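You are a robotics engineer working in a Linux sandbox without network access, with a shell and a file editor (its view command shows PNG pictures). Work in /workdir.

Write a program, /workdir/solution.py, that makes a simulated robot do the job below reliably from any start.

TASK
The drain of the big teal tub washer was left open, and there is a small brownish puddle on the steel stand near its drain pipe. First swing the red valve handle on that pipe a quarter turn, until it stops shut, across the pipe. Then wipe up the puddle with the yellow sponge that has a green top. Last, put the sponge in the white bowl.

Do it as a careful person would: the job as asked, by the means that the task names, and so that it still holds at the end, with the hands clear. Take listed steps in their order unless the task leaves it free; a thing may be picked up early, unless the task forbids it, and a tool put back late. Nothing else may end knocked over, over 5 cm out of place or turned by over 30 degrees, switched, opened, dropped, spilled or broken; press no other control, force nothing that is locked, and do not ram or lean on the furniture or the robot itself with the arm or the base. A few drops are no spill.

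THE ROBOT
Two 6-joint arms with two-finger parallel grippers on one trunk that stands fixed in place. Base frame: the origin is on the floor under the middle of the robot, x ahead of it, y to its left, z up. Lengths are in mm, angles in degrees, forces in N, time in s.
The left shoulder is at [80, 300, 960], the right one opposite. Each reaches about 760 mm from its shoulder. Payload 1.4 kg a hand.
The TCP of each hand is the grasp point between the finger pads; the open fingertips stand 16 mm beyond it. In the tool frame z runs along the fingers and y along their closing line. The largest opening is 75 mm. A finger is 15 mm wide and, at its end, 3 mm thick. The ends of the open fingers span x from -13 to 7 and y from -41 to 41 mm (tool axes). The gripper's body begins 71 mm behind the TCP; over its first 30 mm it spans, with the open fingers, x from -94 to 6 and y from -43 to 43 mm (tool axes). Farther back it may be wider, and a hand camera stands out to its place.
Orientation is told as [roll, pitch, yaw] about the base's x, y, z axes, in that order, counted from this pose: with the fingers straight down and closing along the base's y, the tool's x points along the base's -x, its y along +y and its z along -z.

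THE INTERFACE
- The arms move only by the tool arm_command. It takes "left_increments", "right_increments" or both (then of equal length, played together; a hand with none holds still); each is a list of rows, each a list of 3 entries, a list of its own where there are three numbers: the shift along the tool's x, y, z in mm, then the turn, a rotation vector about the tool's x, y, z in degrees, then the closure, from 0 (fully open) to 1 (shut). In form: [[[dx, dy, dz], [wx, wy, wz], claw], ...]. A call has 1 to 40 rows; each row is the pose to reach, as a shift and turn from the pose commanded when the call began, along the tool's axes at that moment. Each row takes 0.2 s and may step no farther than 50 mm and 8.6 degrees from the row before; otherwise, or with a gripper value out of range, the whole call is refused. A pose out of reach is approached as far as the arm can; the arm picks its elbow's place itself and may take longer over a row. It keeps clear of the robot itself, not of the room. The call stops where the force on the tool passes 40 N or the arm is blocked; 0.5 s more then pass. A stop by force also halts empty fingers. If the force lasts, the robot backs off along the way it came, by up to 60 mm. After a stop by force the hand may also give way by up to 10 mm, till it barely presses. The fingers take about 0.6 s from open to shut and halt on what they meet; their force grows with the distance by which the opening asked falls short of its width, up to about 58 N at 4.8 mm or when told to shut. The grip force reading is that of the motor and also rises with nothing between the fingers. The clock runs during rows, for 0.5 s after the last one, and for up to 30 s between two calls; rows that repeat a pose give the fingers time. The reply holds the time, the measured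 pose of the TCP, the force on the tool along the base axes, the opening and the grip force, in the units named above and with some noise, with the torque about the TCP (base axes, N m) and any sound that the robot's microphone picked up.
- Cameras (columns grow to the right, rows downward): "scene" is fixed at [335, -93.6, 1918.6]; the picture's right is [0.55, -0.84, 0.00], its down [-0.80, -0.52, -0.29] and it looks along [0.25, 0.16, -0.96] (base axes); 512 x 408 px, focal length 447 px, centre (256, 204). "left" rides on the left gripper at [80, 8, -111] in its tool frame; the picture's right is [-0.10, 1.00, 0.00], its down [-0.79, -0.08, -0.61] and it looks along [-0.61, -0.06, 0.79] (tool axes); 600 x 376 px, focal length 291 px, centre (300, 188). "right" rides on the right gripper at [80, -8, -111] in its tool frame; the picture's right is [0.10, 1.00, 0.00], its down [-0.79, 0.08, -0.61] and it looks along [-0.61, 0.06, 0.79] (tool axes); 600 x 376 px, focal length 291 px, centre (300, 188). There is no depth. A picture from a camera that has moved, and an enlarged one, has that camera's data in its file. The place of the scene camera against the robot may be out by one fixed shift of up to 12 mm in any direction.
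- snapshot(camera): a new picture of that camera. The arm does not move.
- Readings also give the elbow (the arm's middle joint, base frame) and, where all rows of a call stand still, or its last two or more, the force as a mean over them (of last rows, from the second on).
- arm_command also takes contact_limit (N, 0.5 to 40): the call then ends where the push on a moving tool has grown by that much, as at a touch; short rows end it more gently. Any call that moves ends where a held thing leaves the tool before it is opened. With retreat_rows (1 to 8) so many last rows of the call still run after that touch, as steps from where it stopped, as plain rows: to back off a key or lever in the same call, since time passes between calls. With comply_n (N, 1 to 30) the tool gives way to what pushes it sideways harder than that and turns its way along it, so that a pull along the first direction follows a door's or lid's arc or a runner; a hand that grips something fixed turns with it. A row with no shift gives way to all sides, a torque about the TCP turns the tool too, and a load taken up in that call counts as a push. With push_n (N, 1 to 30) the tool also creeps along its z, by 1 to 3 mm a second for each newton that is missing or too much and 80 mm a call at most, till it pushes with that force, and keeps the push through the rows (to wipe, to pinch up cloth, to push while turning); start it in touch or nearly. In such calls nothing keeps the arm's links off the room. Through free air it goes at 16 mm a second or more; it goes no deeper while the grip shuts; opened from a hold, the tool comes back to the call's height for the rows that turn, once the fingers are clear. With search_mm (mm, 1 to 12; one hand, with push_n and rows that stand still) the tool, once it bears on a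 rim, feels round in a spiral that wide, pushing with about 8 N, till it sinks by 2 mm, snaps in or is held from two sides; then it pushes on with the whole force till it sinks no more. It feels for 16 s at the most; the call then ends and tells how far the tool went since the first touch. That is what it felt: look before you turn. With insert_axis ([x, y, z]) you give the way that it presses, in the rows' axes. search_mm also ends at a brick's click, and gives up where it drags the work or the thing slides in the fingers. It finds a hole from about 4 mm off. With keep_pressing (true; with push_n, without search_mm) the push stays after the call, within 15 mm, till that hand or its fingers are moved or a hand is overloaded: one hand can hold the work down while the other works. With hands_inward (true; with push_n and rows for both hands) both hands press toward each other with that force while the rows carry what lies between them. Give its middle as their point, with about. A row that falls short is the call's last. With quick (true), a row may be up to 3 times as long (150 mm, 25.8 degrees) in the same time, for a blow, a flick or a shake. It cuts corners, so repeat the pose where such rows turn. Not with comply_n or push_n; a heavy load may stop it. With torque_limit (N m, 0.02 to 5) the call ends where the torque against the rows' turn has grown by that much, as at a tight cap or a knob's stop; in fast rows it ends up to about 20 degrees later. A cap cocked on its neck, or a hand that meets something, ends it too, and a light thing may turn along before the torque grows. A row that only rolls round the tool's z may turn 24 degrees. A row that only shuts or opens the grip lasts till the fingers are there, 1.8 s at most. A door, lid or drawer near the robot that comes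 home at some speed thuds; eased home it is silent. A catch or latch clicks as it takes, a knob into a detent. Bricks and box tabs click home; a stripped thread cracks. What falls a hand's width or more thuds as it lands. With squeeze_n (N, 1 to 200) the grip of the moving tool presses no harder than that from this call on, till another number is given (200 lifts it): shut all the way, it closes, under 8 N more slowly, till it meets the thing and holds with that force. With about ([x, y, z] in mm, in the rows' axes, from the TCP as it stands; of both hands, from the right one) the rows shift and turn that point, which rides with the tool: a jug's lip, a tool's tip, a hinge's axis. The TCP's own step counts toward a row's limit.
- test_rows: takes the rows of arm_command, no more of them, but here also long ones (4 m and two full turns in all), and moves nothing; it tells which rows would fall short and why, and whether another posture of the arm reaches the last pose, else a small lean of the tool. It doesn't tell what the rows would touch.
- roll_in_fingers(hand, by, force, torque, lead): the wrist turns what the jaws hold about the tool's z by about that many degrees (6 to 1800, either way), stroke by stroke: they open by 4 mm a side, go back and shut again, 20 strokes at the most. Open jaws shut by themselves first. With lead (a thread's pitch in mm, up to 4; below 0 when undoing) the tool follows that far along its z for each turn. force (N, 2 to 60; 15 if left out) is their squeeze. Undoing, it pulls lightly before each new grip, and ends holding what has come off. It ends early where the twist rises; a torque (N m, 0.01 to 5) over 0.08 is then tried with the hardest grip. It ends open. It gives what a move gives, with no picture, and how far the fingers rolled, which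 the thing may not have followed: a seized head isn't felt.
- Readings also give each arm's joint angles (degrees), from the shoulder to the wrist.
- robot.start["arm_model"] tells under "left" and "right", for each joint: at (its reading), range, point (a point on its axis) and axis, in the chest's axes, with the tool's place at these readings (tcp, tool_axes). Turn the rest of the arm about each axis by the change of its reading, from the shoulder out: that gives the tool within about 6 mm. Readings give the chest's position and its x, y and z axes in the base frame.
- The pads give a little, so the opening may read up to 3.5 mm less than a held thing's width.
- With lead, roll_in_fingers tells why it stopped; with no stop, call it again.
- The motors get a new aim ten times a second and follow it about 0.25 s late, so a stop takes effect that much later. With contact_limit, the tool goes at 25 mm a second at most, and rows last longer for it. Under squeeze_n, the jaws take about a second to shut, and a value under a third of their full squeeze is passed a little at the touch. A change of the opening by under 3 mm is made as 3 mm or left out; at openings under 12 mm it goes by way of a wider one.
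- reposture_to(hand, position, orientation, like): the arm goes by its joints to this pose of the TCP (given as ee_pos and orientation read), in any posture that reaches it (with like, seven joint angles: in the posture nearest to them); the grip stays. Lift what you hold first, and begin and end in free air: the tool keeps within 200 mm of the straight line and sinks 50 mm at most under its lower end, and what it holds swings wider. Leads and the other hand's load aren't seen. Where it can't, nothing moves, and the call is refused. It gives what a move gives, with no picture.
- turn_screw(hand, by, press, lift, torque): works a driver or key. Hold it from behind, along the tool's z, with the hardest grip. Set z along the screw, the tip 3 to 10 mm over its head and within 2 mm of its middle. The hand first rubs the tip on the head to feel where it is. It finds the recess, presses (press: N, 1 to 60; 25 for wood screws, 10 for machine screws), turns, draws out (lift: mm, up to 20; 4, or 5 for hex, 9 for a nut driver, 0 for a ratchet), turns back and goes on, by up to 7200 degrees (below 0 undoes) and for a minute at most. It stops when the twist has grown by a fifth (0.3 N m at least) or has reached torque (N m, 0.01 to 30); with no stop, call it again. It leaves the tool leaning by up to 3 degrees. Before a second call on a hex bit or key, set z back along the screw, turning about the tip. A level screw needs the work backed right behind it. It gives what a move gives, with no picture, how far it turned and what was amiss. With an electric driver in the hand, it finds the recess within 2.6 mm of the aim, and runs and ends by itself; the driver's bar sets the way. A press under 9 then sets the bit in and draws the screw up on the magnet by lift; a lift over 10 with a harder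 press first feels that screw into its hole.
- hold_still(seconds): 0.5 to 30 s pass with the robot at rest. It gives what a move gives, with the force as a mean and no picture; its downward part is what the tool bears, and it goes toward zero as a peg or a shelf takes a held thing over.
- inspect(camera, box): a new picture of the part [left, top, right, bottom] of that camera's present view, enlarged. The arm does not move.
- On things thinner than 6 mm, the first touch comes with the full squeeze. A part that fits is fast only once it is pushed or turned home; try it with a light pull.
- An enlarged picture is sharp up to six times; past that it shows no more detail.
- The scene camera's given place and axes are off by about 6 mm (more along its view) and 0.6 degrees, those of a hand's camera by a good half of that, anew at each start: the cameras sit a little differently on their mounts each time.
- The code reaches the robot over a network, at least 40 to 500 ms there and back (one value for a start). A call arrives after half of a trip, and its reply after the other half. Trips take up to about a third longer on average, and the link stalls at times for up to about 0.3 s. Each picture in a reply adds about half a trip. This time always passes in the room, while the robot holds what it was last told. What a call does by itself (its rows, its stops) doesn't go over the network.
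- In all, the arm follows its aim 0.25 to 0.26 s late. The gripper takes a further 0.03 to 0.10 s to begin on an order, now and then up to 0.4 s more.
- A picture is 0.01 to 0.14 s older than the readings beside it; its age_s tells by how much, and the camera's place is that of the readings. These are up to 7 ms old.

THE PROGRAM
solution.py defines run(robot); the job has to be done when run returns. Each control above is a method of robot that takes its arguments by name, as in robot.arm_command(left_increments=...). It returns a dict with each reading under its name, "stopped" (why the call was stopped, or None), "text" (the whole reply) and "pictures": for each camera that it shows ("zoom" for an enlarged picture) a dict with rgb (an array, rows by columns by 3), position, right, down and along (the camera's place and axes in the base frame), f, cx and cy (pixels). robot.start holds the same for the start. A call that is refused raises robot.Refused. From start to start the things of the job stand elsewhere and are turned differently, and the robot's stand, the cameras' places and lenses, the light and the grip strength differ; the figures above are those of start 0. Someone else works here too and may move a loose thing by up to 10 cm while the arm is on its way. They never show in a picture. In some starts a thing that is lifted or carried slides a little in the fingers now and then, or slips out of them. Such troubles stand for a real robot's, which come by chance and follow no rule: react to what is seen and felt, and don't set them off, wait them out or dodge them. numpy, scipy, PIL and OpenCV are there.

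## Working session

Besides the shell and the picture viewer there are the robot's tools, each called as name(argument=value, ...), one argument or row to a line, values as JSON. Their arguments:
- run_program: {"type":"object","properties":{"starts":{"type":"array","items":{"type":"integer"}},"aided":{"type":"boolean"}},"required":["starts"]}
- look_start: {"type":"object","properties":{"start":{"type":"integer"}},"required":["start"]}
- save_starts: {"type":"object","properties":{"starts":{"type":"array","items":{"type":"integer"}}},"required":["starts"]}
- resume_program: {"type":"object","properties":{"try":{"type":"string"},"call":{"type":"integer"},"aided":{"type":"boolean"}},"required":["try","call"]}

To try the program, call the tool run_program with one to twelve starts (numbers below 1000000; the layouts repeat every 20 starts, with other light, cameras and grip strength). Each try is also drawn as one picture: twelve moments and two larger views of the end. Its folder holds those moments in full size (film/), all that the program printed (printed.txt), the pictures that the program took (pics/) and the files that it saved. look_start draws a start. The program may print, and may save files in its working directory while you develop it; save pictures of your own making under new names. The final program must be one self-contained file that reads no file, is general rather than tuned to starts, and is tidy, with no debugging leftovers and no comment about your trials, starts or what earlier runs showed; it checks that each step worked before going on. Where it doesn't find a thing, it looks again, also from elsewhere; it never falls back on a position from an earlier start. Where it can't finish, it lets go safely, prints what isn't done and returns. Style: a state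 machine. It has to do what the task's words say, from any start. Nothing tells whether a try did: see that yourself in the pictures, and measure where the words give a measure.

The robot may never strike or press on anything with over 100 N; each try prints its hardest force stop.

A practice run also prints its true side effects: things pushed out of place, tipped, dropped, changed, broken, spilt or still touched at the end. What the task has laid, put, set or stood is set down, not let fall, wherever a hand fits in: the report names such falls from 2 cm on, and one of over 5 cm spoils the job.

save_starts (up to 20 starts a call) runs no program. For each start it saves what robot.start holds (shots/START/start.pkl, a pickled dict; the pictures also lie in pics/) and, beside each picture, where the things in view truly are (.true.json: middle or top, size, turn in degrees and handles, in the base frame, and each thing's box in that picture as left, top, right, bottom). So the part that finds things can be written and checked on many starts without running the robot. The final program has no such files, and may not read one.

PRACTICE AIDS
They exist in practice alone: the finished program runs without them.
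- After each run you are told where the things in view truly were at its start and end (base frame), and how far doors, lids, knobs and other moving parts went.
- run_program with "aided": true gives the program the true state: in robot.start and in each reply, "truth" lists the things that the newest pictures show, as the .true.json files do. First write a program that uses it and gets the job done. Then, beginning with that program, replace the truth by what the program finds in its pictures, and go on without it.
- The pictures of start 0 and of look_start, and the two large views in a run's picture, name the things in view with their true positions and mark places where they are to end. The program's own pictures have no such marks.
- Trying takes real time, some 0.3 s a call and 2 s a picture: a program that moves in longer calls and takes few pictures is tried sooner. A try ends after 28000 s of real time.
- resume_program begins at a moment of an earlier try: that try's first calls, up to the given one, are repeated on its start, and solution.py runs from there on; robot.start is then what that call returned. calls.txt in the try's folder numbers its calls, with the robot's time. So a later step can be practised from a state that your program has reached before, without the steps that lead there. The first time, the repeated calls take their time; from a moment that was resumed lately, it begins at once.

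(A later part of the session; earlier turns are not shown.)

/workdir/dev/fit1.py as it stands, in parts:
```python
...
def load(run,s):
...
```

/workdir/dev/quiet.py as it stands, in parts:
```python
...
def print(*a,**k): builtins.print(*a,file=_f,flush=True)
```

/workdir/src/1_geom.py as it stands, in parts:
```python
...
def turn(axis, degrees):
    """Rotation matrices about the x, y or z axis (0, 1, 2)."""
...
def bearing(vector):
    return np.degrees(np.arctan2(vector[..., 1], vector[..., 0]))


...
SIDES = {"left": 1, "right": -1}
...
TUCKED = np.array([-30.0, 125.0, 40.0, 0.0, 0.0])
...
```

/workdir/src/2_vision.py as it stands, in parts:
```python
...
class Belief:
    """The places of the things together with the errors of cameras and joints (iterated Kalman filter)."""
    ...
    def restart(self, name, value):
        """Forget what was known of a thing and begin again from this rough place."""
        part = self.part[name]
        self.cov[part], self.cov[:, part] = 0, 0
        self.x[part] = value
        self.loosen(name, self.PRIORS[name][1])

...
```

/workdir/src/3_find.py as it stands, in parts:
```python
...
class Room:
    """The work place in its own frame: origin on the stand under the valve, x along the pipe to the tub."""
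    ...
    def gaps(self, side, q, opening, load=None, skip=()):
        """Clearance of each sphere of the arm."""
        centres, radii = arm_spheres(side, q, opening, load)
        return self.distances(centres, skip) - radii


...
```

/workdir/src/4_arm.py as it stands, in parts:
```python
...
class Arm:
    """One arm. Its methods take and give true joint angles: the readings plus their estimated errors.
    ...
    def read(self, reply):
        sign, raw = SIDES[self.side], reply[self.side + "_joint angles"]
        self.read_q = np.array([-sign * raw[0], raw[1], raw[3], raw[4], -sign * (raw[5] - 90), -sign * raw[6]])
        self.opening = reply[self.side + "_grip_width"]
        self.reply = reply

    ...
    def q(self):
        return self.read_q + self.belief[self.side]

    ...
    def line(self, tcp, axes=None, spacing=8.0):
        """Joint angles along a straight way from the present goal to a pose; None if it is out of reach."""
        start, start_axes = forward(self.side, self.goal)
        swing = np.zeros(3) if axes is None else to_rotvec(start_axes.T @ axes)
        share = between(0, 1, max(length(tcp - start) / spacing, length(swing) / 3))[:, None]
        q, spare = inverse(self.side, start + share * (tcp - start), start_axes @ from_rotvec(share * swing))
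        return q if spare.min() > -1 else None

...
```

```bash
cd /workdir; python - <<'E'
import json,glob,pickle
for f in sorted(glob.glob('src/[1-4]*.py')):exec(open(f).read())
np.set_printoptions(suppress=True,linewidth=220,precision=0)
class R:pass
for s in range(20):
    d=pickle.load(open(f'shots/{s}/start.pkl','rb'));T={}
    for f in glob.glob(f'shots/{s}/pics/*.true.json'):
        for t in json.load(open(f))['things']:T[t['name']]=t
    v=T['washer drain valve'];piv=np.array(v['pivot']);hd=bearing(np.array(v['handles'][0])-piv)
    B=Belief();B.restart('valve',[*piv[:2],hd]);room=Room(B,hd);room.bowl=np.array(T['enamel bowl']['centre'])
    r=R();r.start=d;out=[]
    for side in SIDES:
        a=Arm(r,side,B);tcp,axes=a.pose;p=a.line(np.r_[tcp[:2],max(tcp[2],975)],axes@turn(1,-10))
        g=np.r_[np.clip(a.q[0]+25*SIDES[side],-70,70),TUCKED];p2=np.linspace(p[-1],g,30)
        out+=[tcp,np.array(d[side+'_orientation']),round(a.q[0]),room.gaps(side,p,75).min().round(),room.gaps(side,p2,75).min().round(),'|']
    print(s,*out,np.array(d['pictures']['scene']['position']))
print(d['arm_model']['left'])
E
```

```text
0 [395. 299. 882.] [-0. -0. -0.] 0 76.0 138.0 | [ 396. -300.  882.] [ 0. -0.  0.] 0 64.0 117.0 | [ 335.  -94. 1919.]
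1 [394. 300. 884.] [ 0.  0. -0.] 0 366.0 405.0 | [ 191. -626.  887.] [-1. -1. -0.] -62 17.0 96.0 | [ 392. -390. 2072.]
2 [397. 297. 882.] [-0. -0. -0.] 0 75.0 136.0 | [ 394. -303.  881.] [-0.  0.  0.] 0 74.0 138.0 | [ 468.  357. 1950.]
3 [396. 302. 882.] [ 0. -0. -0.] 0 97.0 176.0 | [ 397. -303.  884.] [-0. -1.  0.] 0 75.0 151.0 | [ 228.  -51. 2197.]
4 [391. 300. 887.] [-0.  1.  0.] 0 101.0 180.0 | [ 395. -301.  882.] [-0.  0.  0.] 0 97.0 177.0 | [ 841.  284. 1922.]
5 [396. 303. 882.] [ 0. -0.  0.] 0 88.0 154.0 | [ 394. -303.  881.] [-0.  0.  0.] 0 97.0 177.0 | [ 808.    4. 1886.]
6 [159. 539. 884.] [0. 0. 0.] 59 13.0 90.0 | [ 393. -300.  882.] [-0.  0.  0.] 0 333.0 375.0 | [  -4.   31. 2042.]
7 [395. 298. 882.] [-0. -0. -0.] 0 44.0 109.0 | [ 395. -302.  882.] [0. 0. 0.] 0 44.0 100.0 | [ 255.  106. 1843.]
8 [395. 301. 882.] [-0.  0.  0.] 0 75.0 138.0 | [ 395. -300.  881.] [ 0. -0.  0.] 0 75.0 138.0 | [ 660.   78. 1952.]
9 [395. 302. 883.] [ 0. -0.  0.] 0 44.0 108.0 | [ 397. -303.  882.] [-0. -0.  0.] 0 43.0 108.0 | [ 278.   -7. 1894.]
10 [392. 300. 889.] [-0.  1. -0.] 0 50.0 110.0 | [ 395. -298.  881.] [ 0. -0.  1.] 0 43.0 108.0 | [ 657.  289. 1938.]
11 [395. 299. 883.] [ 0. -0. -0.] 0 76.0 138.0 | [ 392. -298.  882.] [0. 1. 0.] 0 74.0 140.0 | [ 722.  -22. 1928.]
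12 [159. 540. 989.] [0. 0. 0.] 59 54.0 54.0 | [ 396. -300.  882.] [-0. -0.  0.] 0 283.0 330.0 | [ 702.  304. 1988.]
13 [395. 297. 882.] [-0. -0. -1.] 0 75.0 138.0 | [ 396. -300.  881.] [-0. -0.  1.] 0 61.0 117.0 | [ 210.  -60. 1871.]
14 [396. 302. 882.] [ 0. -0. -0.] 0 76.0 119.0 | [ 395. -303.  882.] [-0. -0.  0.] 0 36.0 94.0 | [ 256.   -6. 1851.]
15 [395. 298. 882.] [-0. -0. -0.] 0 75.0 138.0 | [ 392. -301.  882.] [0. 1. 0.] 0 75.0 140.0 | [ 477.  -34. 1963.]
16 [396. 300. 882.] [-0. -0. -0.] 0 44.0 108.0 | [ 395. -301.  881.] [ 0. -0.  0.] 0 43.0 109.0 | [ 678.  284. 1933.]
17 [397. 301. 883.] [-0. -0.  0.] 0 67.0 139.0 | [ 397. -301.  882.] [ 0. -0. -0.] 0 73.0 150.0 | [ 542.  -41. 1898.]
18 [303. 299. 883.] [ 0.  0. -1.] 0 53.0 128.0 | [ 397. -301.  882.] [ 0. -0.  0.] 0 43.0 108.0 | [ 512. -190. 1877.]
19 [396. 298. 882.] [-0. -0. -0.] 0 16.0 81.0 | [ 397. -302.  882.] [ 0. -0.  0.] 0 6.0 61.0 | [ 302. -147. 1848.]
{'at': [0.06, 26.79, 0.0, 93.19, 59.91, 89.62, -0.31], 'range': [[-148.0, 173.0], [-88.0, 118.0], [0.0, 0.0], [2.0, 175.0], [-88.0, 88.0], [2.0, 178.0], [-118.0, 118.0]], 'point': [[60.0, 300.0, -40.9], [80.0, 300.0, 0.0], [80.0, 300.0, 0.0], [199.0, 299.8, 235.7], [441.2, 299.6, 165.2], [480.8, 299.6, 91.2], [441.4, 299.4, 55.9]], 'axis': [[0.0, 0.0, -1.0], [0.001, 1.0, 0.0], [0.0, 0.0, 0.0], [0.001, 1.0, 0.0], [0.001, 1.0, 0.0], [1.0, -0.001, 0.0018], [-0.0018, 0.0067, 1.0]], 'slides': [False, False, False, False, False, False, False], 'tcp': [397.6, 298.8, -75.2], 'tool_axes': [[-1.0, 0.0064, -0.0019], [0.0064, 1.0, -0.0067], [0.0018, -0.0067, -1.0]]}
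```

```bash
cd /workdir && ls && wc -l src/*.py && cat src/1_geom.py src/2_vision.py
```

```text
dev
pics
runs
shots
solution.py
src
start0
  187 src/1_geom.py
  259 src/2_vision.py
  184 src/3_find.py
  141 src/4_arm.py
  140 src/5_plan.py
  225 src/6_job.py
 1136 total
"""Shut the washer's drain valve, wipe up the puddle and put the sponge in the bowl.

A state machine (Job) works through the steps. It keeps one estimate (Belief) of where the things
are and of how far the cameras and joints are off, refines it with every picture, and plans each
move against a model of the arm and of the furniture round the valve. Units: mm, degrees, N.
"""
import collections
import enum

import cv2
import numpy as np
from scipy.spatial.transform import Rotation

UP = np.array([0.0, 0.0, 1.0])


class Trouble(Exception):
    """A step cannot be carried on."""


# ---------------------------------------------------------------- geometry

def turn(axis, degrees):
    """Rotation matrices about the x, y or z axis (0, 1, 2)."""
    angle = np.radians(np.asarray(degrees, float))
    i, j = (axis + 1) % 3, (axis + 2) % 3
    matrix = np.zeros(angle.shape + (3, 3))
    matrix[..., axis, axis] = 1
    matrix[..., i, i] = matrix[..., j, j] = np.cos(angle)
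    matrix[..., j, i] = np.sin(angle)
    matrix[..., i, j] = -np.sin(angle)
    return matrix


def from_rotvec(degrees):
    return Rotation.from_rotvec(degrees, degrees=True).as_matrix()


def to_rotvec(matrix):
    return Rotation.from_matrix(matrix).as_rotvec(degrees=True)


def attitude(heading, tilt, roll=0.0):
    """Tool axes with the fingers tilted from straight down toward the heading, then rolled."""
    return turn(2, heading) @ turn(1, 180 - np.asarray(tilt, float)) @ turn(2, roll)


def way(heading):
    """Level unit vectors with these headings."""
    return turn(2, heading)[..., 0]


def bearing(vector):
    return np.degrees(np.arctan2(vector[..., 1], vector[..., 0]))


def wrap(degrees, period=360):
    return (degrees + period / 2) % period - period / 2


def length(vectors):
    return np.linalg.norm(vectors, axis=-1)


def grid(*values):
    """All combinations of the values, as one flat array for each."""
    return [axis.ravel() for axis in np.meshgrid(*[np.asarray(v, float) for v in values], indexing="ij")]


def slab(x0, x1, half_width, z0, z1, radius):
    """Corner points of a slab whose upright edges are rounded."""
    angles = np.concatenate([quarter + np.linspace(0, 90, 4) for quarter in (0, 90, 180, 270)])
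    centres = np.repeat([[x1 - radius, half_width - radius, 0], [x0 + radius, half_width - radius, 0],
                         [x0 + radius, radius - half_width, 0], [x1 - radius, radius - half_width, 0]], 4, 0)
    ring = centres + radius * way(angles)
    return np.vstack([ring + z0 * UP, ring + z1 * UP])


def polyline(corners, spacing):
    """Evenly spaced points along a line through the corners."""
    corners = np.asarray(corners, float)
    run = np.r_[0, np.cumsum(length(np.diff(corners[:, :3], axis=0)))]
    marks = np.linspace(0, run[-1], int(np.ceil(run[-1] / spacing)) + 1)
    return np.stack([np.interp(marks, run, column) for column in corners.T], -1)


# ---------------------------------------------------------------- the arms

SIDES = {"left": 1, "right": -1}
JOINT_RANGE = np.array([[-145, 145], [-85, 115], [14, 172], [-86, 86], [-86, 86], [-114, 114]], float)
SHOULDER_OFFSET, UPPER_ARM, FOREARM, FOREARM_OFFSET, WRIST_LINK = 20.0, 264.0, 245.0, 60.0, 74.0
WRIST_TO_TCP = np.array([44.0, 0.0, 166.5])
TUCKED = np.array([-30.0, 125.0, 40.0, 0.0, 0.0])
WIDEST = 75.0
FINGERTIP = np.array([3.0, 0.0, 14.0])
# A finger's end as its own camera sees it; y counts outward from the pad.
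FINGER_OUTLINE = np.array([[7, 13, -20], [7, 5, -8], [7, 3.3, 0], [7, 2, 10], [7, 0, 11], [-10, 0, 11],
                           [-19.5, 0, 0], [-32, 0, -20]])


def arm_root(side):
    return np.array([60.0, 300.0 * SIDES[side], 960.0])


def chain(side, q):
    """Elbow, wrist, TCP and tool axes for joint angles q."""
    q = np.asarray(q, float)
    axes = turn(2, q[..., 0])
    shoulder = arm_root(side) + axes[..., 0] * SHOULDER_OFFSET
    axes = axes @ turn(1, q[..., 1])
    elbow = shoulder + axes[..., 2] * UPPER_ARM
    axes = axes @ turn(1, q[..., 2])
    wrist = elbow + axes @ [-FOREARM_OFFSET, 0, FOREARM]
    axes = axes @ turn(1, q[..., 3])
    hand = wrist + axes[..., 2] * WRIST_LINK
    axes = axes @ turn(0, q[..., 4]) @ turn(2, q[..., 5])
    return elbow, wrist, hand + axes @ WRIST_TO_TCP, axes


def forward(side, q):
    return chain(side, q)[2:]


def inverse(side, tcp, axes):
    """Joint angles for tool poses, and the reach to spare (below 0: the pose cannot be taken)."""
    hand = tcp - axes @ WRIST_TO_TCP - arm_root(side)
    swing = bearing(hand)
    local = turn(2, -swing) @ axes
    pitch = np.arctan2(local[..., 0, 2], local[..., 2, 2]) % (2 * np.pi)
    out = length(hand[..., :2]) - SHOULDER_OFFSET - WRIST_LINK * np.sin(pitch)
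    up = hand[..., 2] - WRIST_LINK * np.cos(pitch)
    span, forearm = np.hypot(out, up), np.hypot(FOREARM, FOREARM_OFFSET)
    bend = np.arccos(np.clip((span ** 2 - UPPER_ARM ** 2 - forearm ** 2) / (2 * UPPER_ARM * forearm), -1, 1))
    shoulder = np.arctan2(out, up) - np.arctan2(forearm * np.sin(bend), UPPER_ARM + forearm * np.cos(bend))
    elbow = bend + np.arctan2(FOREARM_OFFSET, FOREARM)
    angles = [shoulder, elbow, pitch - shoulder - elbow, -np.arcsin(np.clip(local[..., 1, 2], -1, 1)),
              np.arctan2(local[..., 1, 0], local[..., 1, 1])]
    q = np.stack([swing] + [np.degrees(angle) for angle in angles], -1)
    to_limit = np.minimum(q - JOINT_RANGE[:, 0], JOINT_RANGE[:, 1] - q).min(-1)
    return q, np.minimum(UPPER_ARM + forearm - span, 3 * to_limit)


def finger_edges(opening, sign):
    """The straight outer, straight inner and slanted edges of one finger in the tool frame."""
    outer = np.array([[7, 2.5, 16], [7, 5, 0], [7, 12, -15], [7, 25, -35], [7, 26, -55]], float)
    inner = np.array([[7, 0, 16], [7, 0, -55]], float)
    slanted = np.array([[-5, 0, 16], [-21, 0, 0], [-43, 0, -24], [-65, 0, -40], [-92, 0, -46]], float)
    return [(edge + [0, opening / 2, 0]) * [1, sign, 1] for edge in (outer, inner, slanted)]


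def hand_spheres(opening):
    """Spheres (x, y, z, radius) that cover the hand, in the tool frame."""
    points = []
    for sign in (1, -1):
        outer, _, slanted = finger_edges(opening, sign)
        back = [[7, sign * (opening / 2 + 26), -45], [-92, sign * (opening / 2 + 26), -50]]
        points += [polyline(outer, 9), polyline(slanted, 14), polyline(back, 25)]
    points += [polyline([[7, -43, z], [7, 43, z], [-92, 43, z], [-92, -43, z], [7, -43, z]], 18) for z in (-52, -76)]
    points = np.vstack(points)
    bulk = [[-44, 0, -95, 30], [-44, 0, -125, 30], [-80, 0, -90, 20], [-44, 0, -165, 48], [84, 0, -117, 17]]
    return np.vstack([np.c_[points, np.zeros(len(points))], bulk, polyline([[-10, 0, -118, 7], [70, 0, -118, 7]], 14)])


def arm_spheres(side, q, opening, extra=None):
    """Centres (base frame) and radii of spheres that cover the hand, its load and the forearm."""
    elbow, wrist, tcp, axes = chain(side, q)
    spheres = hand_spheres(opening) if extra is None else np.vstack([hand_spheres(opening), extra])
    hand = tcp[..., None, :] + spheres[:, :3] @ np.swapaxes(axes, -1, -2)
    forearm = wrist[..., None, :] + (elbow - wrist)[..., None, :] * np.linspace(0, 1, 6)[:, None]
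    return np.concatenate([hand, forearm], -2), np.r_[spheres[:, 3], np.full(6, 45.0)]


# ---------------------------------------------------------------- shapes of the things

# Heights count from the stand's top.
SPONGE = np.array([94.0, 64.0, 32.0])
HANDLE_HEIGHT, HANDLE_TAIL, HANDLE_REACH, HANDLE_HALF = 62.0, 7.5, 44.5, 5.7
SHUT = -90.0
PIPE_HEIGHT, PIPE_RADIUS, PIPE_LENGTH = 32.0, 10.0, 185.0
BOWL_RIM, BOWL_FLOOR, BOWL_HEIGHT = 70.0, 37.0, 56.0
SHAPES = {
    "red": slab(-HANDLE_TAIL, HANDLE_REACH, HANDLE_HALF, HANDLE_HEIGHT - 5.4, HANDLE_HEIGHT + 5.4, 3),
    "green": slab(-47, 47, 32, 26, 30.5, 8.5),
    "yellow": slab(-47, 47, 32, 0.5, 26, 8.5),
}


# ---------------------------------------------------------------- pictures

NORMALS = way(np.arange(0, 360, 15))[:, :2]


class Camera:
    """A pinhole camera. The columns of axes are the picture's right, its down and the view."""

    def __init__(self, position, axes, focal, centre):
        self.position, self.axes, self.focal, self.centre = position, axes, focal, centre

    def depth(self, points):
        return (points - self.position) @ self.axes[:, 2]

    def project(self, points):
        local = (points - self.position) @ self.axes
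        return self.centre + self.focal * local[..., :2] / np.maximum(local[..., 2:], 5.0)

    def at_height(self, pixels, z):
        """Where the rays through these pixels meet a level plane."""
        flat = (np.asarray(pixels, float) - self.centre) / self.focal
        rays = flat @ self.axes[:, :2].T + self.axes[:, 2]
        return self.position + rays * ((z - self.position[2]) / rays[..., 2:])


class View:
    """One colour-balanced picture, with the camera data that came with it."""

    def __init__(self, picture, source, gain=None):
        self.source = source
        self.camera = Camera(np.array(picture["position"], float),
                             np.array([picture[k] for k in ("right", "down", "along")], float).T,
                             picture["f"], np.array([picture["cx"], picture["cy"]]) - 0.5)
        rgb = cv2.GaussianBlur(picture["rgb"].astype(np.float32), (0, 0), 0.6)
        if gain is None:
            # The gripper at the foot of a hand's picture is grey, as is most of the scene.
            cast = np.log((rgb if source == "scene" else rgb[-30:, 200:420]) + 3).reshape(-1, 3)
            gain = np.exp(np.median(cast - cast.mean(1, keepdims=True), 0)).astype(np.float32)
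        self.gain, self.rgb = gain, rgb / gain
        self.hidden = np.zeros(rgb.shape[:2], np.uint8)
        self.hidden[[0, -1]] = self.hidden[:, [0, -1]] = 1
        self.q = self.opening = None

    def hide(self, pixels, margin):
        """Mark the convex hull of these pixels as covered by the robot."""
        hull = cv2.convexHull(np.clip(pixels, -5000, 5000).astype(np.int32))
        cv2.fillConvexPoly(self.hidden, hull, 1)
        cv2.polylines(self.hidden, [hull], True, 1, int(2 * margin) + 1)

    def sample(self, image, pixels, outside=0):
        pixels = np.asarray(pixels, np.float32)
        rows = pixels.reshape(-1, pixels.shape[-2], 2)
        values = cv2.remap(image, rows, None, cv2.INTER_LINEAR, borderValue=(outside,) * 3)
        return values.reshape(pixels.shape[:-1] + image.shape[2:])

    def sees(self, pixels):
        return self.sample(self.hidden.astype(np.float32), pixels, 1) < 0.01

    def colour(self, name):
        """Which pixels surely have this colour, and how strongly each pixel has it."""
        r, g, b = cv2.split(self.rgb)
        warm, pale = np.log((r + 4) / (g + 4)), np.log((g + 4) / (b + 4))
        if name == "red":
            return (warm > 0.4) & (pale < 0.45 * warm) & (r > 45), r - g - np.maximum(g - b, 0)
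        if name == "green":
            return (warm < -0.22) & (pale > 0.14) & (pale > -0.42 * warm) & (g > 25), g - r
        if name == "yellow":
            return (abs(warm - 0.08) < 0.2) & (pale > 0.4) & (g > 35), np.minimum(r, g) - b
        if name == "brown":
            return (warm > 0.06) & (warm < 1.6 * pale) & (pale > 0.14) & (r > 25), r - b
        return (warm < -0.13) & (abs(pale - 0.05) < 0.14) & (g > 40), g - r

    def patches(self, name, smallest):
        """Outlines (in pixels) of the patches of one colour, traced where it has half its strength."""
        sure, strength = self.colour(name)
        count, labels, stats, _ = cv2.connectedComponentsWithStats(sure.astype(np.uint8))
        outlines, fine = [], 4
        for i in range(1, count):
            left, top, width, height, area = stats[i]
            if area < smallest:
                continue
            corner = np.maximum([left - 4, top - 4], 0)
            window = np.s_[corner[1]:top + height + 4, corner[0]:left + width + 4]
            core = labels[window] == i
            near = cv2.dilate(core.astype(np.uint8), np.ones((5, 5), np.uint8))
            level = np.median(strength[window][core]) / 2
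            inside = cv2.resize(strength[window] * near, None, fx=fine, fy=fine) > level
            contours, _ = cv2.findContours(inside.astype(np.uint8), cv2.RETR_EXTERNAL, cv2.CHAIN_APPROX_NONE)
            if contours:
                outline = max(contours, key=cv2.contourArea)[:, 0]
                outlines.append((outline + 0.5) / fine - 0.5 + corner)
        return outlines

    def edge_evidence(self, lines, blur=0.8, strong=0.03):
        """How well lines of pixels (..., n, 2) lie on edges, 0 to 1 for each point, and which points show."""
        grey = cv2.GaussianBlur(np.log(self.rgb.mean(2) + 10), (0, 0), blur)
        slope = self.sample(np.dstack(np.gradient(grey)[::-1]), lines)
        along = np.gradient(lines, axis=-2)
        along /= length(along)[..., None] + 1e-9
        across = abs(slope[..., 0] * along[..., 1] - slope[..., 1] * along[..., 0])
        lengthwise = abs((slope * along).sum(-1))
        return np.maximum(across - lengthwise, 0) / (across + strong), self.sees(lines)


def area_of(outline):
    return cv2.contourArea(np.float32(outline[:, :2]))


def extents(pixels):
    """How far a set of pixels reaches along each of NORMALS."""
    return (pixels @ NORMALS.T).max(0)


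class Belief:
    """The places of the things together with the errors of cameras and joints (iterated Kalman filter)."""

    PRIORS = {
        "scene": ([0] * 6, [7, 7, 9, 0.5, 0.5, 0.5]),
        "left": ([0, 0.3, 0.3, 0, 0, 0], [1, 0.9, 0.9, 1.2, 1.5, 3.5]),
        "right": ([0, 0.3, 0.3, 0, 0, 0], [1, 0.9, 0.9, 1.2, 1.5, 3.5]),
        "left mount": ([0] * 6, [2.5, 2.5, 2.5, 0.3, 0.3, 0.3]),
        "right mount": ([0] * 6, [2.5, 2.5, 2.5, 0.3, 0.3, 0.3]),
        "top": ([862], [7]),
        "valve": ([0, 0, 0], [50, 50, 20]),
        "sponge": ([0, 0, 0], [50, 50, 20]),
        "puddle": ([0, 0], [50, 50]),
    }
    JOINT_PLAY = np.array([0.08, 0.08, 0.08, 0.12, 0.12, 0.2])

    def __init__(self):
        ends = np.cumsum([len(mean) for mean, _ in self.PRIORS.values()])
        self.part = {name: slice(end - len(self.PRIORS[name][0]), end) for name, end in zip(self.PRIORS, ends)}
        self.x = np.concatenate([mean for mean, _ in self.PRIORS.values()]).astype(float)
        self.cov = np.diag(np.concatenate([spread for _, spread in self.PRIORS.values()]) ** 2.0)
        self.shapes = dict(SHAPES)

    def __getitem__(self, name):
        return self.x[self.part[name]]

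    @property
    def top(self):
        return self["top"][0]

    def place(self, name, height=0.0):
        return np.r_[self[name][:2], self.top + height]

    def loosen(self, name, spread):
        part = self.part[name]
        self.cov[part, part] += np.diag(np.square(spread))

    def restart(self, name, value):
        """Forget what was known of a thing and begin again from this rough place."""
        part = self.part[name]
        self.cov[part], self.cov[:, part] = 0, 0
        self.x[part] = value
        self.loosen(name, self.PRIORS[name][1])

    def camera(self, view, x=None, in_tool_frame=False):
        """The camera of a view, with the estimated errors taken out."""
        x = self.x if x is None else x
        given = view.camera
        if view.source == "scene":
            error = x[self.part["scene"]]
            return Camera(given.position + error[:3], from_rotvec(error[3:]) @ given.axes, given.focal, given.centre)
        error = x[self.part[view.source + " mount"]]
        tcp, axes = forward(view.source, view.q)
        position = (given.position - tcp) @ axes + error[:3]
        facing = from_rotvec(error[3:]) @ axes.T @ given.axes
        if not in_tool_frame:
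            tcp, axes = forward(view.source, view.q + x[self.part[view.source]])
            position, facing = tcp + axes @ position, axes @ facing
        return Camera(position, facing, given.focal, given.centre)

    def corners(self, colour, x=None):
        """Corner points, in the base frame, of the part that has this colour."""
        x = self.x if x is None else x
        state = x[self.part[{"red": "valve", "brown": "puddle"}.get(colour, "sponge")]]
        yaw = state[2] if len(state) > 2 else 0.0
        return self.shapes[colour] @ turn(2, yaw).T + np.r_[state[:2], x[self.part["top"]]]

    def expected(self, view, colour, x=None):
        return self.camera(view, x).project(self.corners(colour, x))

    def match(self, view, colour, outline):
        """Misfit between a seen outline and the part's shape, as a function of the state."""
        reach = outline @ NORMALS.T
        seen = reach.max(0)
        near_robot = cv2.dilate(view.hidden, np.ones((5, 5), np.uint8)).astype(np.float32)
        cut_off = view.sample(near_robot, outline, 1) > 0
        usable = ~((reach > seen - 0.5) & cut_off[:, None]).any(0)
        if colour == "yellow":
            bottom, upper = np.split(self.expected(view, colour), 2)
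            usable &= extents(bottom) > extents(upper) + 2
        noise, bloat = (1.5, 0.5) if view.source != "scene" else (1.0, 0.7)
        common = 1 - 1 / np.sqrt(1 + usable.sum() * (bloat / noise) ** 2)

        def misfit(x):
            off = (extents(self.expected(view, colour, x)) - seen)[usable]
            return (off - common * off.mean()) / noise
        return misfit if usable.sum() >= 4 else None

    def absorb(self, misfits, tolerance=1.5):
        """Take measurements in, unless they do not fit; tells whether they did."""
        def residual(x):
            return np.concatenate([misfit(x) for misfit in misfits])
        x, prior = self.x.copy(), np.linalg.inv(self.cov)
        for _ in range(10):
            now = residual(x)
            slope = np.array([residual(x + step) - now for step in 0.02 * np.eye(len(x))]).T / 0.02
            weight = 1 / np.sqrt(1 + now ** 2)
            information = prior + slope.T @ (weight[:, None] * slope)
            step = np.linalg.solve(information, prior @ (self.x - x) - slope.T @ (weight * now))
            x += step
            if abs(step).max() < 0.05:
                break
        surprise = (x - self.x) @ prior @ (x - self.x)
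        self.last = (np.abs(residual(x)).mean(), surprise)
        if np.abs(residual(x)).mean() > tolerance or surprise > 45:
            return False
        self.x, self.cov = x, np.linalg.inv(information)
        return True

    def nearest_patch(self, view, colour, within):
        """The outline that best overlaps the part's expected one, at most so many pixels off."""
        if self.camera(view).depth(self.corners(colour)).min() < 30:
            return None
        expected = self.expected(view, colour)
        size = area_of(cv2.convexHull(np.float32(expected))[:, 0])
        outlines = view.patches(colour, max(12, size * (0.04 if colour == "yellow" else 0.12)))
        gaps = [length(outline.mean(0) - expected.mean(0)) for outline in outlines]
        found = [(gap, i) for i, gap in enumerate(gaps)
                 if gap < within + 0.6 * np.sqrt(size) and area_of(outlines[i]) < 2.2 * size]
        return outlines[min(found)[1]] if found else None

    def observe(self, view, *colours, within=45):
        """Refine the estimate with one thing in a view; tells whether it is there as expected."""
        misfits = []
        for colour in colours:
            outline = self.nearest_patch(view, colour, within)
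            misfit = None if outline is None else self.match(view, colour, outline)
            if misfit is None and not misfits:
                return False
            misfits += [misfit] if misfit else []
        return self.absorb(misfits) or (len(misfits) > 1 and self.absorb(misfits[:1]))

    def fit_fingers(self, views):
        """Find how a hand's camera sits from where the open fingers show in its pictures."""
        view, misfits = views[0], []
        shifts = np.stack(grid(np.arange(-14, 14.1, 0.5), np.arange(-14, 14.1, 0.5)), -1)
        for sign in (1, -1):
            edge = (polyline(FINGER_OUTLINE, 1.5) + [0, view.opening / 2, 0]) * [1, sign, 1]
            pixels = self.camera(view, in_tool_frame=True).project(edge)
            score = sum(other.edge_evidence(pixels + shifts[:, None], 0.5, 0.25)[0].mean(1) for other in views)
            middle = edge[edge[:, 2] > -5].mean(0)
            seen = self.camera(view, in_tool_frame=True).project(middle) + shifts[score.argmax()]
            misfits.append(lambda x, middle=middle, seen=seen: self.camera(view, x, True).project(middle) - seen)
        return self.absorb(misfits)
```

```bash
cd /workdir && cat src/3_find.py
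```

```text
# ---------------------------------------------------------------- finding the things

def within_reach(points, slack=0.0):
    return np.min([length((points - arm_root(side))[..., :2]) for side in SIDES], 0) < 860 + slack


def footprint(outline):
    """Middle, length, width and heading of the smallest rectangle round points on a level plane."""
    middle, (a, b), angle = cv2.minAreaRect(np.float32(outline[:, :2]))
    return np.array(middle), max(a, b), min(a, b), angle if a >= b else angle + 90


def spot_valve(belief, view):
    """Pivot, handle heading and pipe heading of a red bar that sits on a pipe, or None."""
    camera, best, best_score = belief.camera(view), None, 0.2
    swings = np.arange(0, 360, 1.0)
    run = np.linspace(-150, -25, 40)
    for outline in view.patches("red", 20):
        flat = camera.at_height(outline, belief.top + HANDLE_HEIGHT)
        middle, long, wide, heading = footprint(flat)
        if not (40 < long < 80 and wide < 30 and within_reach(flat.mean(0))):
            continue
        for handle in (heading, heading + 180):
            pivot = middle - way(handle)[:2] * (HANDLE_REACH - HANDLE_TAIL) / 2
            pipes = swings[abs(wrap(swings - handle - 45)) < 65]
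            score = np.zeros(len(pipes))
            for sign in (1, -1):
                flank = np.c_[run, 0 * run + sign * PIPE_RADIUS, 0 * run]
                lines = flank @ np.swapaxes(turn(2, pipes), 1, 2) + np.r_[pivot, belief.top + PIPE_HEIGHT]
                evidence, shown = view.edge_evidence(camera.project(lines))
                score += (evidence * shown).mean(1) / 2
            # Beyond the valve the pipe ends in the washer's dark plinth.
            pipe = pipes[score.argmax()]
            probes = np.array([[[x, y, z] for y in range(-90, 31, 10)] for x, z in ((75, 60), (-60, 0))], float)
            pixels = camera.project(probes @ turn(2, pipe).T + np.r_[pivot, belief.top])
            plinth, steel = np.median(view.sample(view.rgb.mean(2), pixels), 1)
            if score.max() > best_score and plinth < 0.85 * steel:
                best, best_score = (pivot, handle, pipe), score.max()
    return best


def spot_sponge(belief, room, view):
    """Middle and heading of the green top of the sponge, or None."""
    camera, found = belief.camera(view), []
    for outline in view.patches("green", 60):
        flat = camera.at_height(outline, belief.top + SPONGE[2] - 2)
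        middle, long, wide, heading = footprint(flat)
        off = abs(long - SPONGE[0]) + abs(wide - SPONGE[1])
        if off < 45 and room.on_stand(flat.mean(0)) and area_of(flat) > 0.6 * long * wide:
            found.append((off, *middle, heading))
    return np.array(min(found)[1:]) if found else None


def spot_spills(belief, room, view, smallest):
    """Outlines (base frame) of the brownish patches on the stand near the pipe, the largest first."""
    camera, found = belief.camera(view), []
    for outline in view.patches("brown", 6):
        flat = camera.at_height(outline, belief.top)
        x, y, _ = room.local(flat.mean(0))
        if room.on_stand(flat.mean(0)) and 25 < abs(y) and np.hypot(x, y) < 330 and smallest < area_of(flat) < 15000:
            found.append(flat)
    return sorted(found, key=area_of, reverse=True)


def spot_bowl(belief, room, view, around=None, radius=130.0):
    """Middle of the bowl's rim, found as a circle of the right size and height, or None."""
    camera = belief.camera(view)
    ring = BOWL_RIM * way(np.arange(0, 360, 5.0))

    def best_of(centres, blur):
        evidence, shown = view.edge_evidence(camera.project(centres[:, None] + ring), blur)
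        score = (evidence * shown).sum(1) / np.maximum(shown.sum(1), 0.45 * len(ring))
        return centres[score.argmax()], score.max()

    def square(middle, half, step):
        x, y = grid(*[np.arange(-half, half + 0.1, step)] * 2)
        return middle + np.c_[x, y, 0 * x]

    middle = room.world([0, 250, 0]) if around is None else around
    middle = np.r_[middle[:2], belief.top + BOWL_HEIGHT]
    centres = square(middle, 700 if around is None else radius, 4.0 if around is None else 3.0)
    centres = centres[room.on_stand(centres, 25) & within_reach(centres)]
    if not len(centres):
        return None
    blur = max(0.8, 1.5 * camera.focal / camera.depth(middle))
    rough = max((best_of(part, blur) for part in np.array_split(centres, 1 + len(centres) // 8000)),
                key=lambda result: result[1])[0]
    centre, score = best_of(square(rough, 5, 0.5), blur)
    inside = view.sample(view.rgb, camera.project(centre + 0.8 * ring - 10 * UP))
    inside = np.percentile(inside, 75, axis=0)
    is_white = np.ptp(inside) < 0.25 * inside.max() and inside.mean() > 0.6 * np.median(view.rgb)
    spot_bowl.last = score
    return centre if score > 0.33 and is_white else None


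# ---------------------------------------------------------------- what the arms must keep clear of

def box_distance(points, low, high):
    off = np.abs(points - (np.add(low, high) / 2)) - np.subtract(high, low) / 2
    return length(np.maximum(off, 0)) + np.minimum(off.max(-1), 0)


def drum_distance(points, centre, radius, height):
    side, above = length(points[..., :2] - centre[:2]) - radius, points[..., 2] - height
    return np.hypot(np.maximum(side, 0), np.maximum(above, 0)) + np.minimum(np.maximum(side, above), 0)


def rod_distance(points, start, end, radius):
    line = np.subtract(end, start, dtype=float)
    share = np.clip((points - start) @ line / (line @ line), 0, 1)
    return length(points - start - share[..., None] * line) - radius


class Room:
    """The work place in its own frame: origin on the stand under the valve, x along the pipe to the tub."""

    FRONT, BACK = -160.0, 410.0
    STAND = ([FRONT, -700, -40], [BACK, 1300, 0])
    PLINTH = ([52, -292, 0], [BACK, 50, 62])
    # Keep-out zones: the washer's plinth, the cabinet and its handle, the tablets, the pump, the beakers.
    ZONES = [PLINTH, ([168, 322, 0], [BACK, 528, 290]), ([128, 345, 90], [170, 378, 225]),
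             ([150, 213, 0], [BACK, 247, 15]), ([150, 590, 0], [BACK, 1000, 340]), ([-106, 644, 0], [-34, 846, 100])]
    TUB = (np.array([217.0, -120.0]), 155.0, 320.0)

    def __init__(self, belief, heading):
        self.belief, self.heading = belief, heading
        self.bowl = None
        self.sponge_lies = False

    @property
    def handle_angle(self):
        """0 with the valve handle along the pipe, SHUT with it across."""
        return wrap(self.belief["valve"][2] - self.heading)

    def local(self, points):
        return (points - self.belief.place("valve")) @ turn(2, self.heading)

    def world(self, points):
        return np.asarray(points, float) @ turn(2, self.heading).T + self.belief.place("valve")

    def on_stand(self, points, margin=0.0):
        """Whether these places lie over the free part of the stand's top."""
        flat = self.local(points) * [1, 1, 0]
        free = (flat[..., 0] > self.FRONT + margin) & (flat[..., 0] < self.BACK - margin)
        for low, high in self.ZONES[:2]:
            free &= box_distance(flat + UP, low, high) > margin
        return free

    def distances(self, points, skip=()):
        """Distance from each point to the nearest obstacle that is not named in skip."""
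        local = self.local(points)
        found = [box_distance(local, *zone) for zone in self.ZONES] + [drum_distance(local, *self.TUB)]
        bend = [-PIPE_LENGTH, 0, PIPE_HEIGHT]
        found += [rod_distance(local, bend, end, PIPE_RADIUS) for end in ([50, 0, PIPE_HEIGHT], [-PIPE_LENGTH, 0, -200])]
        found.append(rod_distance(local, [0, 0, PIPE_HEIGHT], [0, 0, HANDLE_HEIGHT - 12], 10))
        if "stand" not in skip:
            found.append(box_distance(local, *self.STAND))
        if "handle" not in skip:
            tip = HANDLE_REACH * way(self.handle_angle)
            found.append(rod_distance(local, HANDLE_HEIGHT * UP, tip + HANDLE_HEIGHT * UP, 7))
        if self.bowl is not None and "bowl" not in skip:
            found.append(bowl_distance(points - np.r_[self.bowl[:2], self.belief.top]))
        if self.sponge_lies and "sponge" not in skip:
            found.append(sponge_distance(points, self.belief.place("sponge"), self.belief["sponge"][2]))
        return np.min(found, 0)

    def gaps(self, side, q, opening, load=None, skip=()):
        """Clearance of each sphere of the arm."""
        centres, radii = arm_spheres(side, q, opening, load)
        return self.distances(centres, skip) - radii


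def sponge_distance(points, foot, heading):
    half = SPONGE / 2
    return box_distance((points - foot) @ turn(2, heading), [-half[0], -half[1], 0], [half[0], half[1], SPONGE[2]])


def bowl_distance(points):
    """Distance to the wall of a bowl that stands at the origin."""
    section = np.stack([length(points[..., :2]), 0 * points[..., 0], points[..., 2]], -1)
    wall = [[0, 0, 3], [BOWL_FLOOR, 0, 4], [56, 0, 24], [BOWL_RIM - 1, 0, BOWL_HEIGHT - 2]]
    return np.min([rod_distance(section, a, b, 2.5) for a, b in zip(wall, wall[1:])], 0)
```

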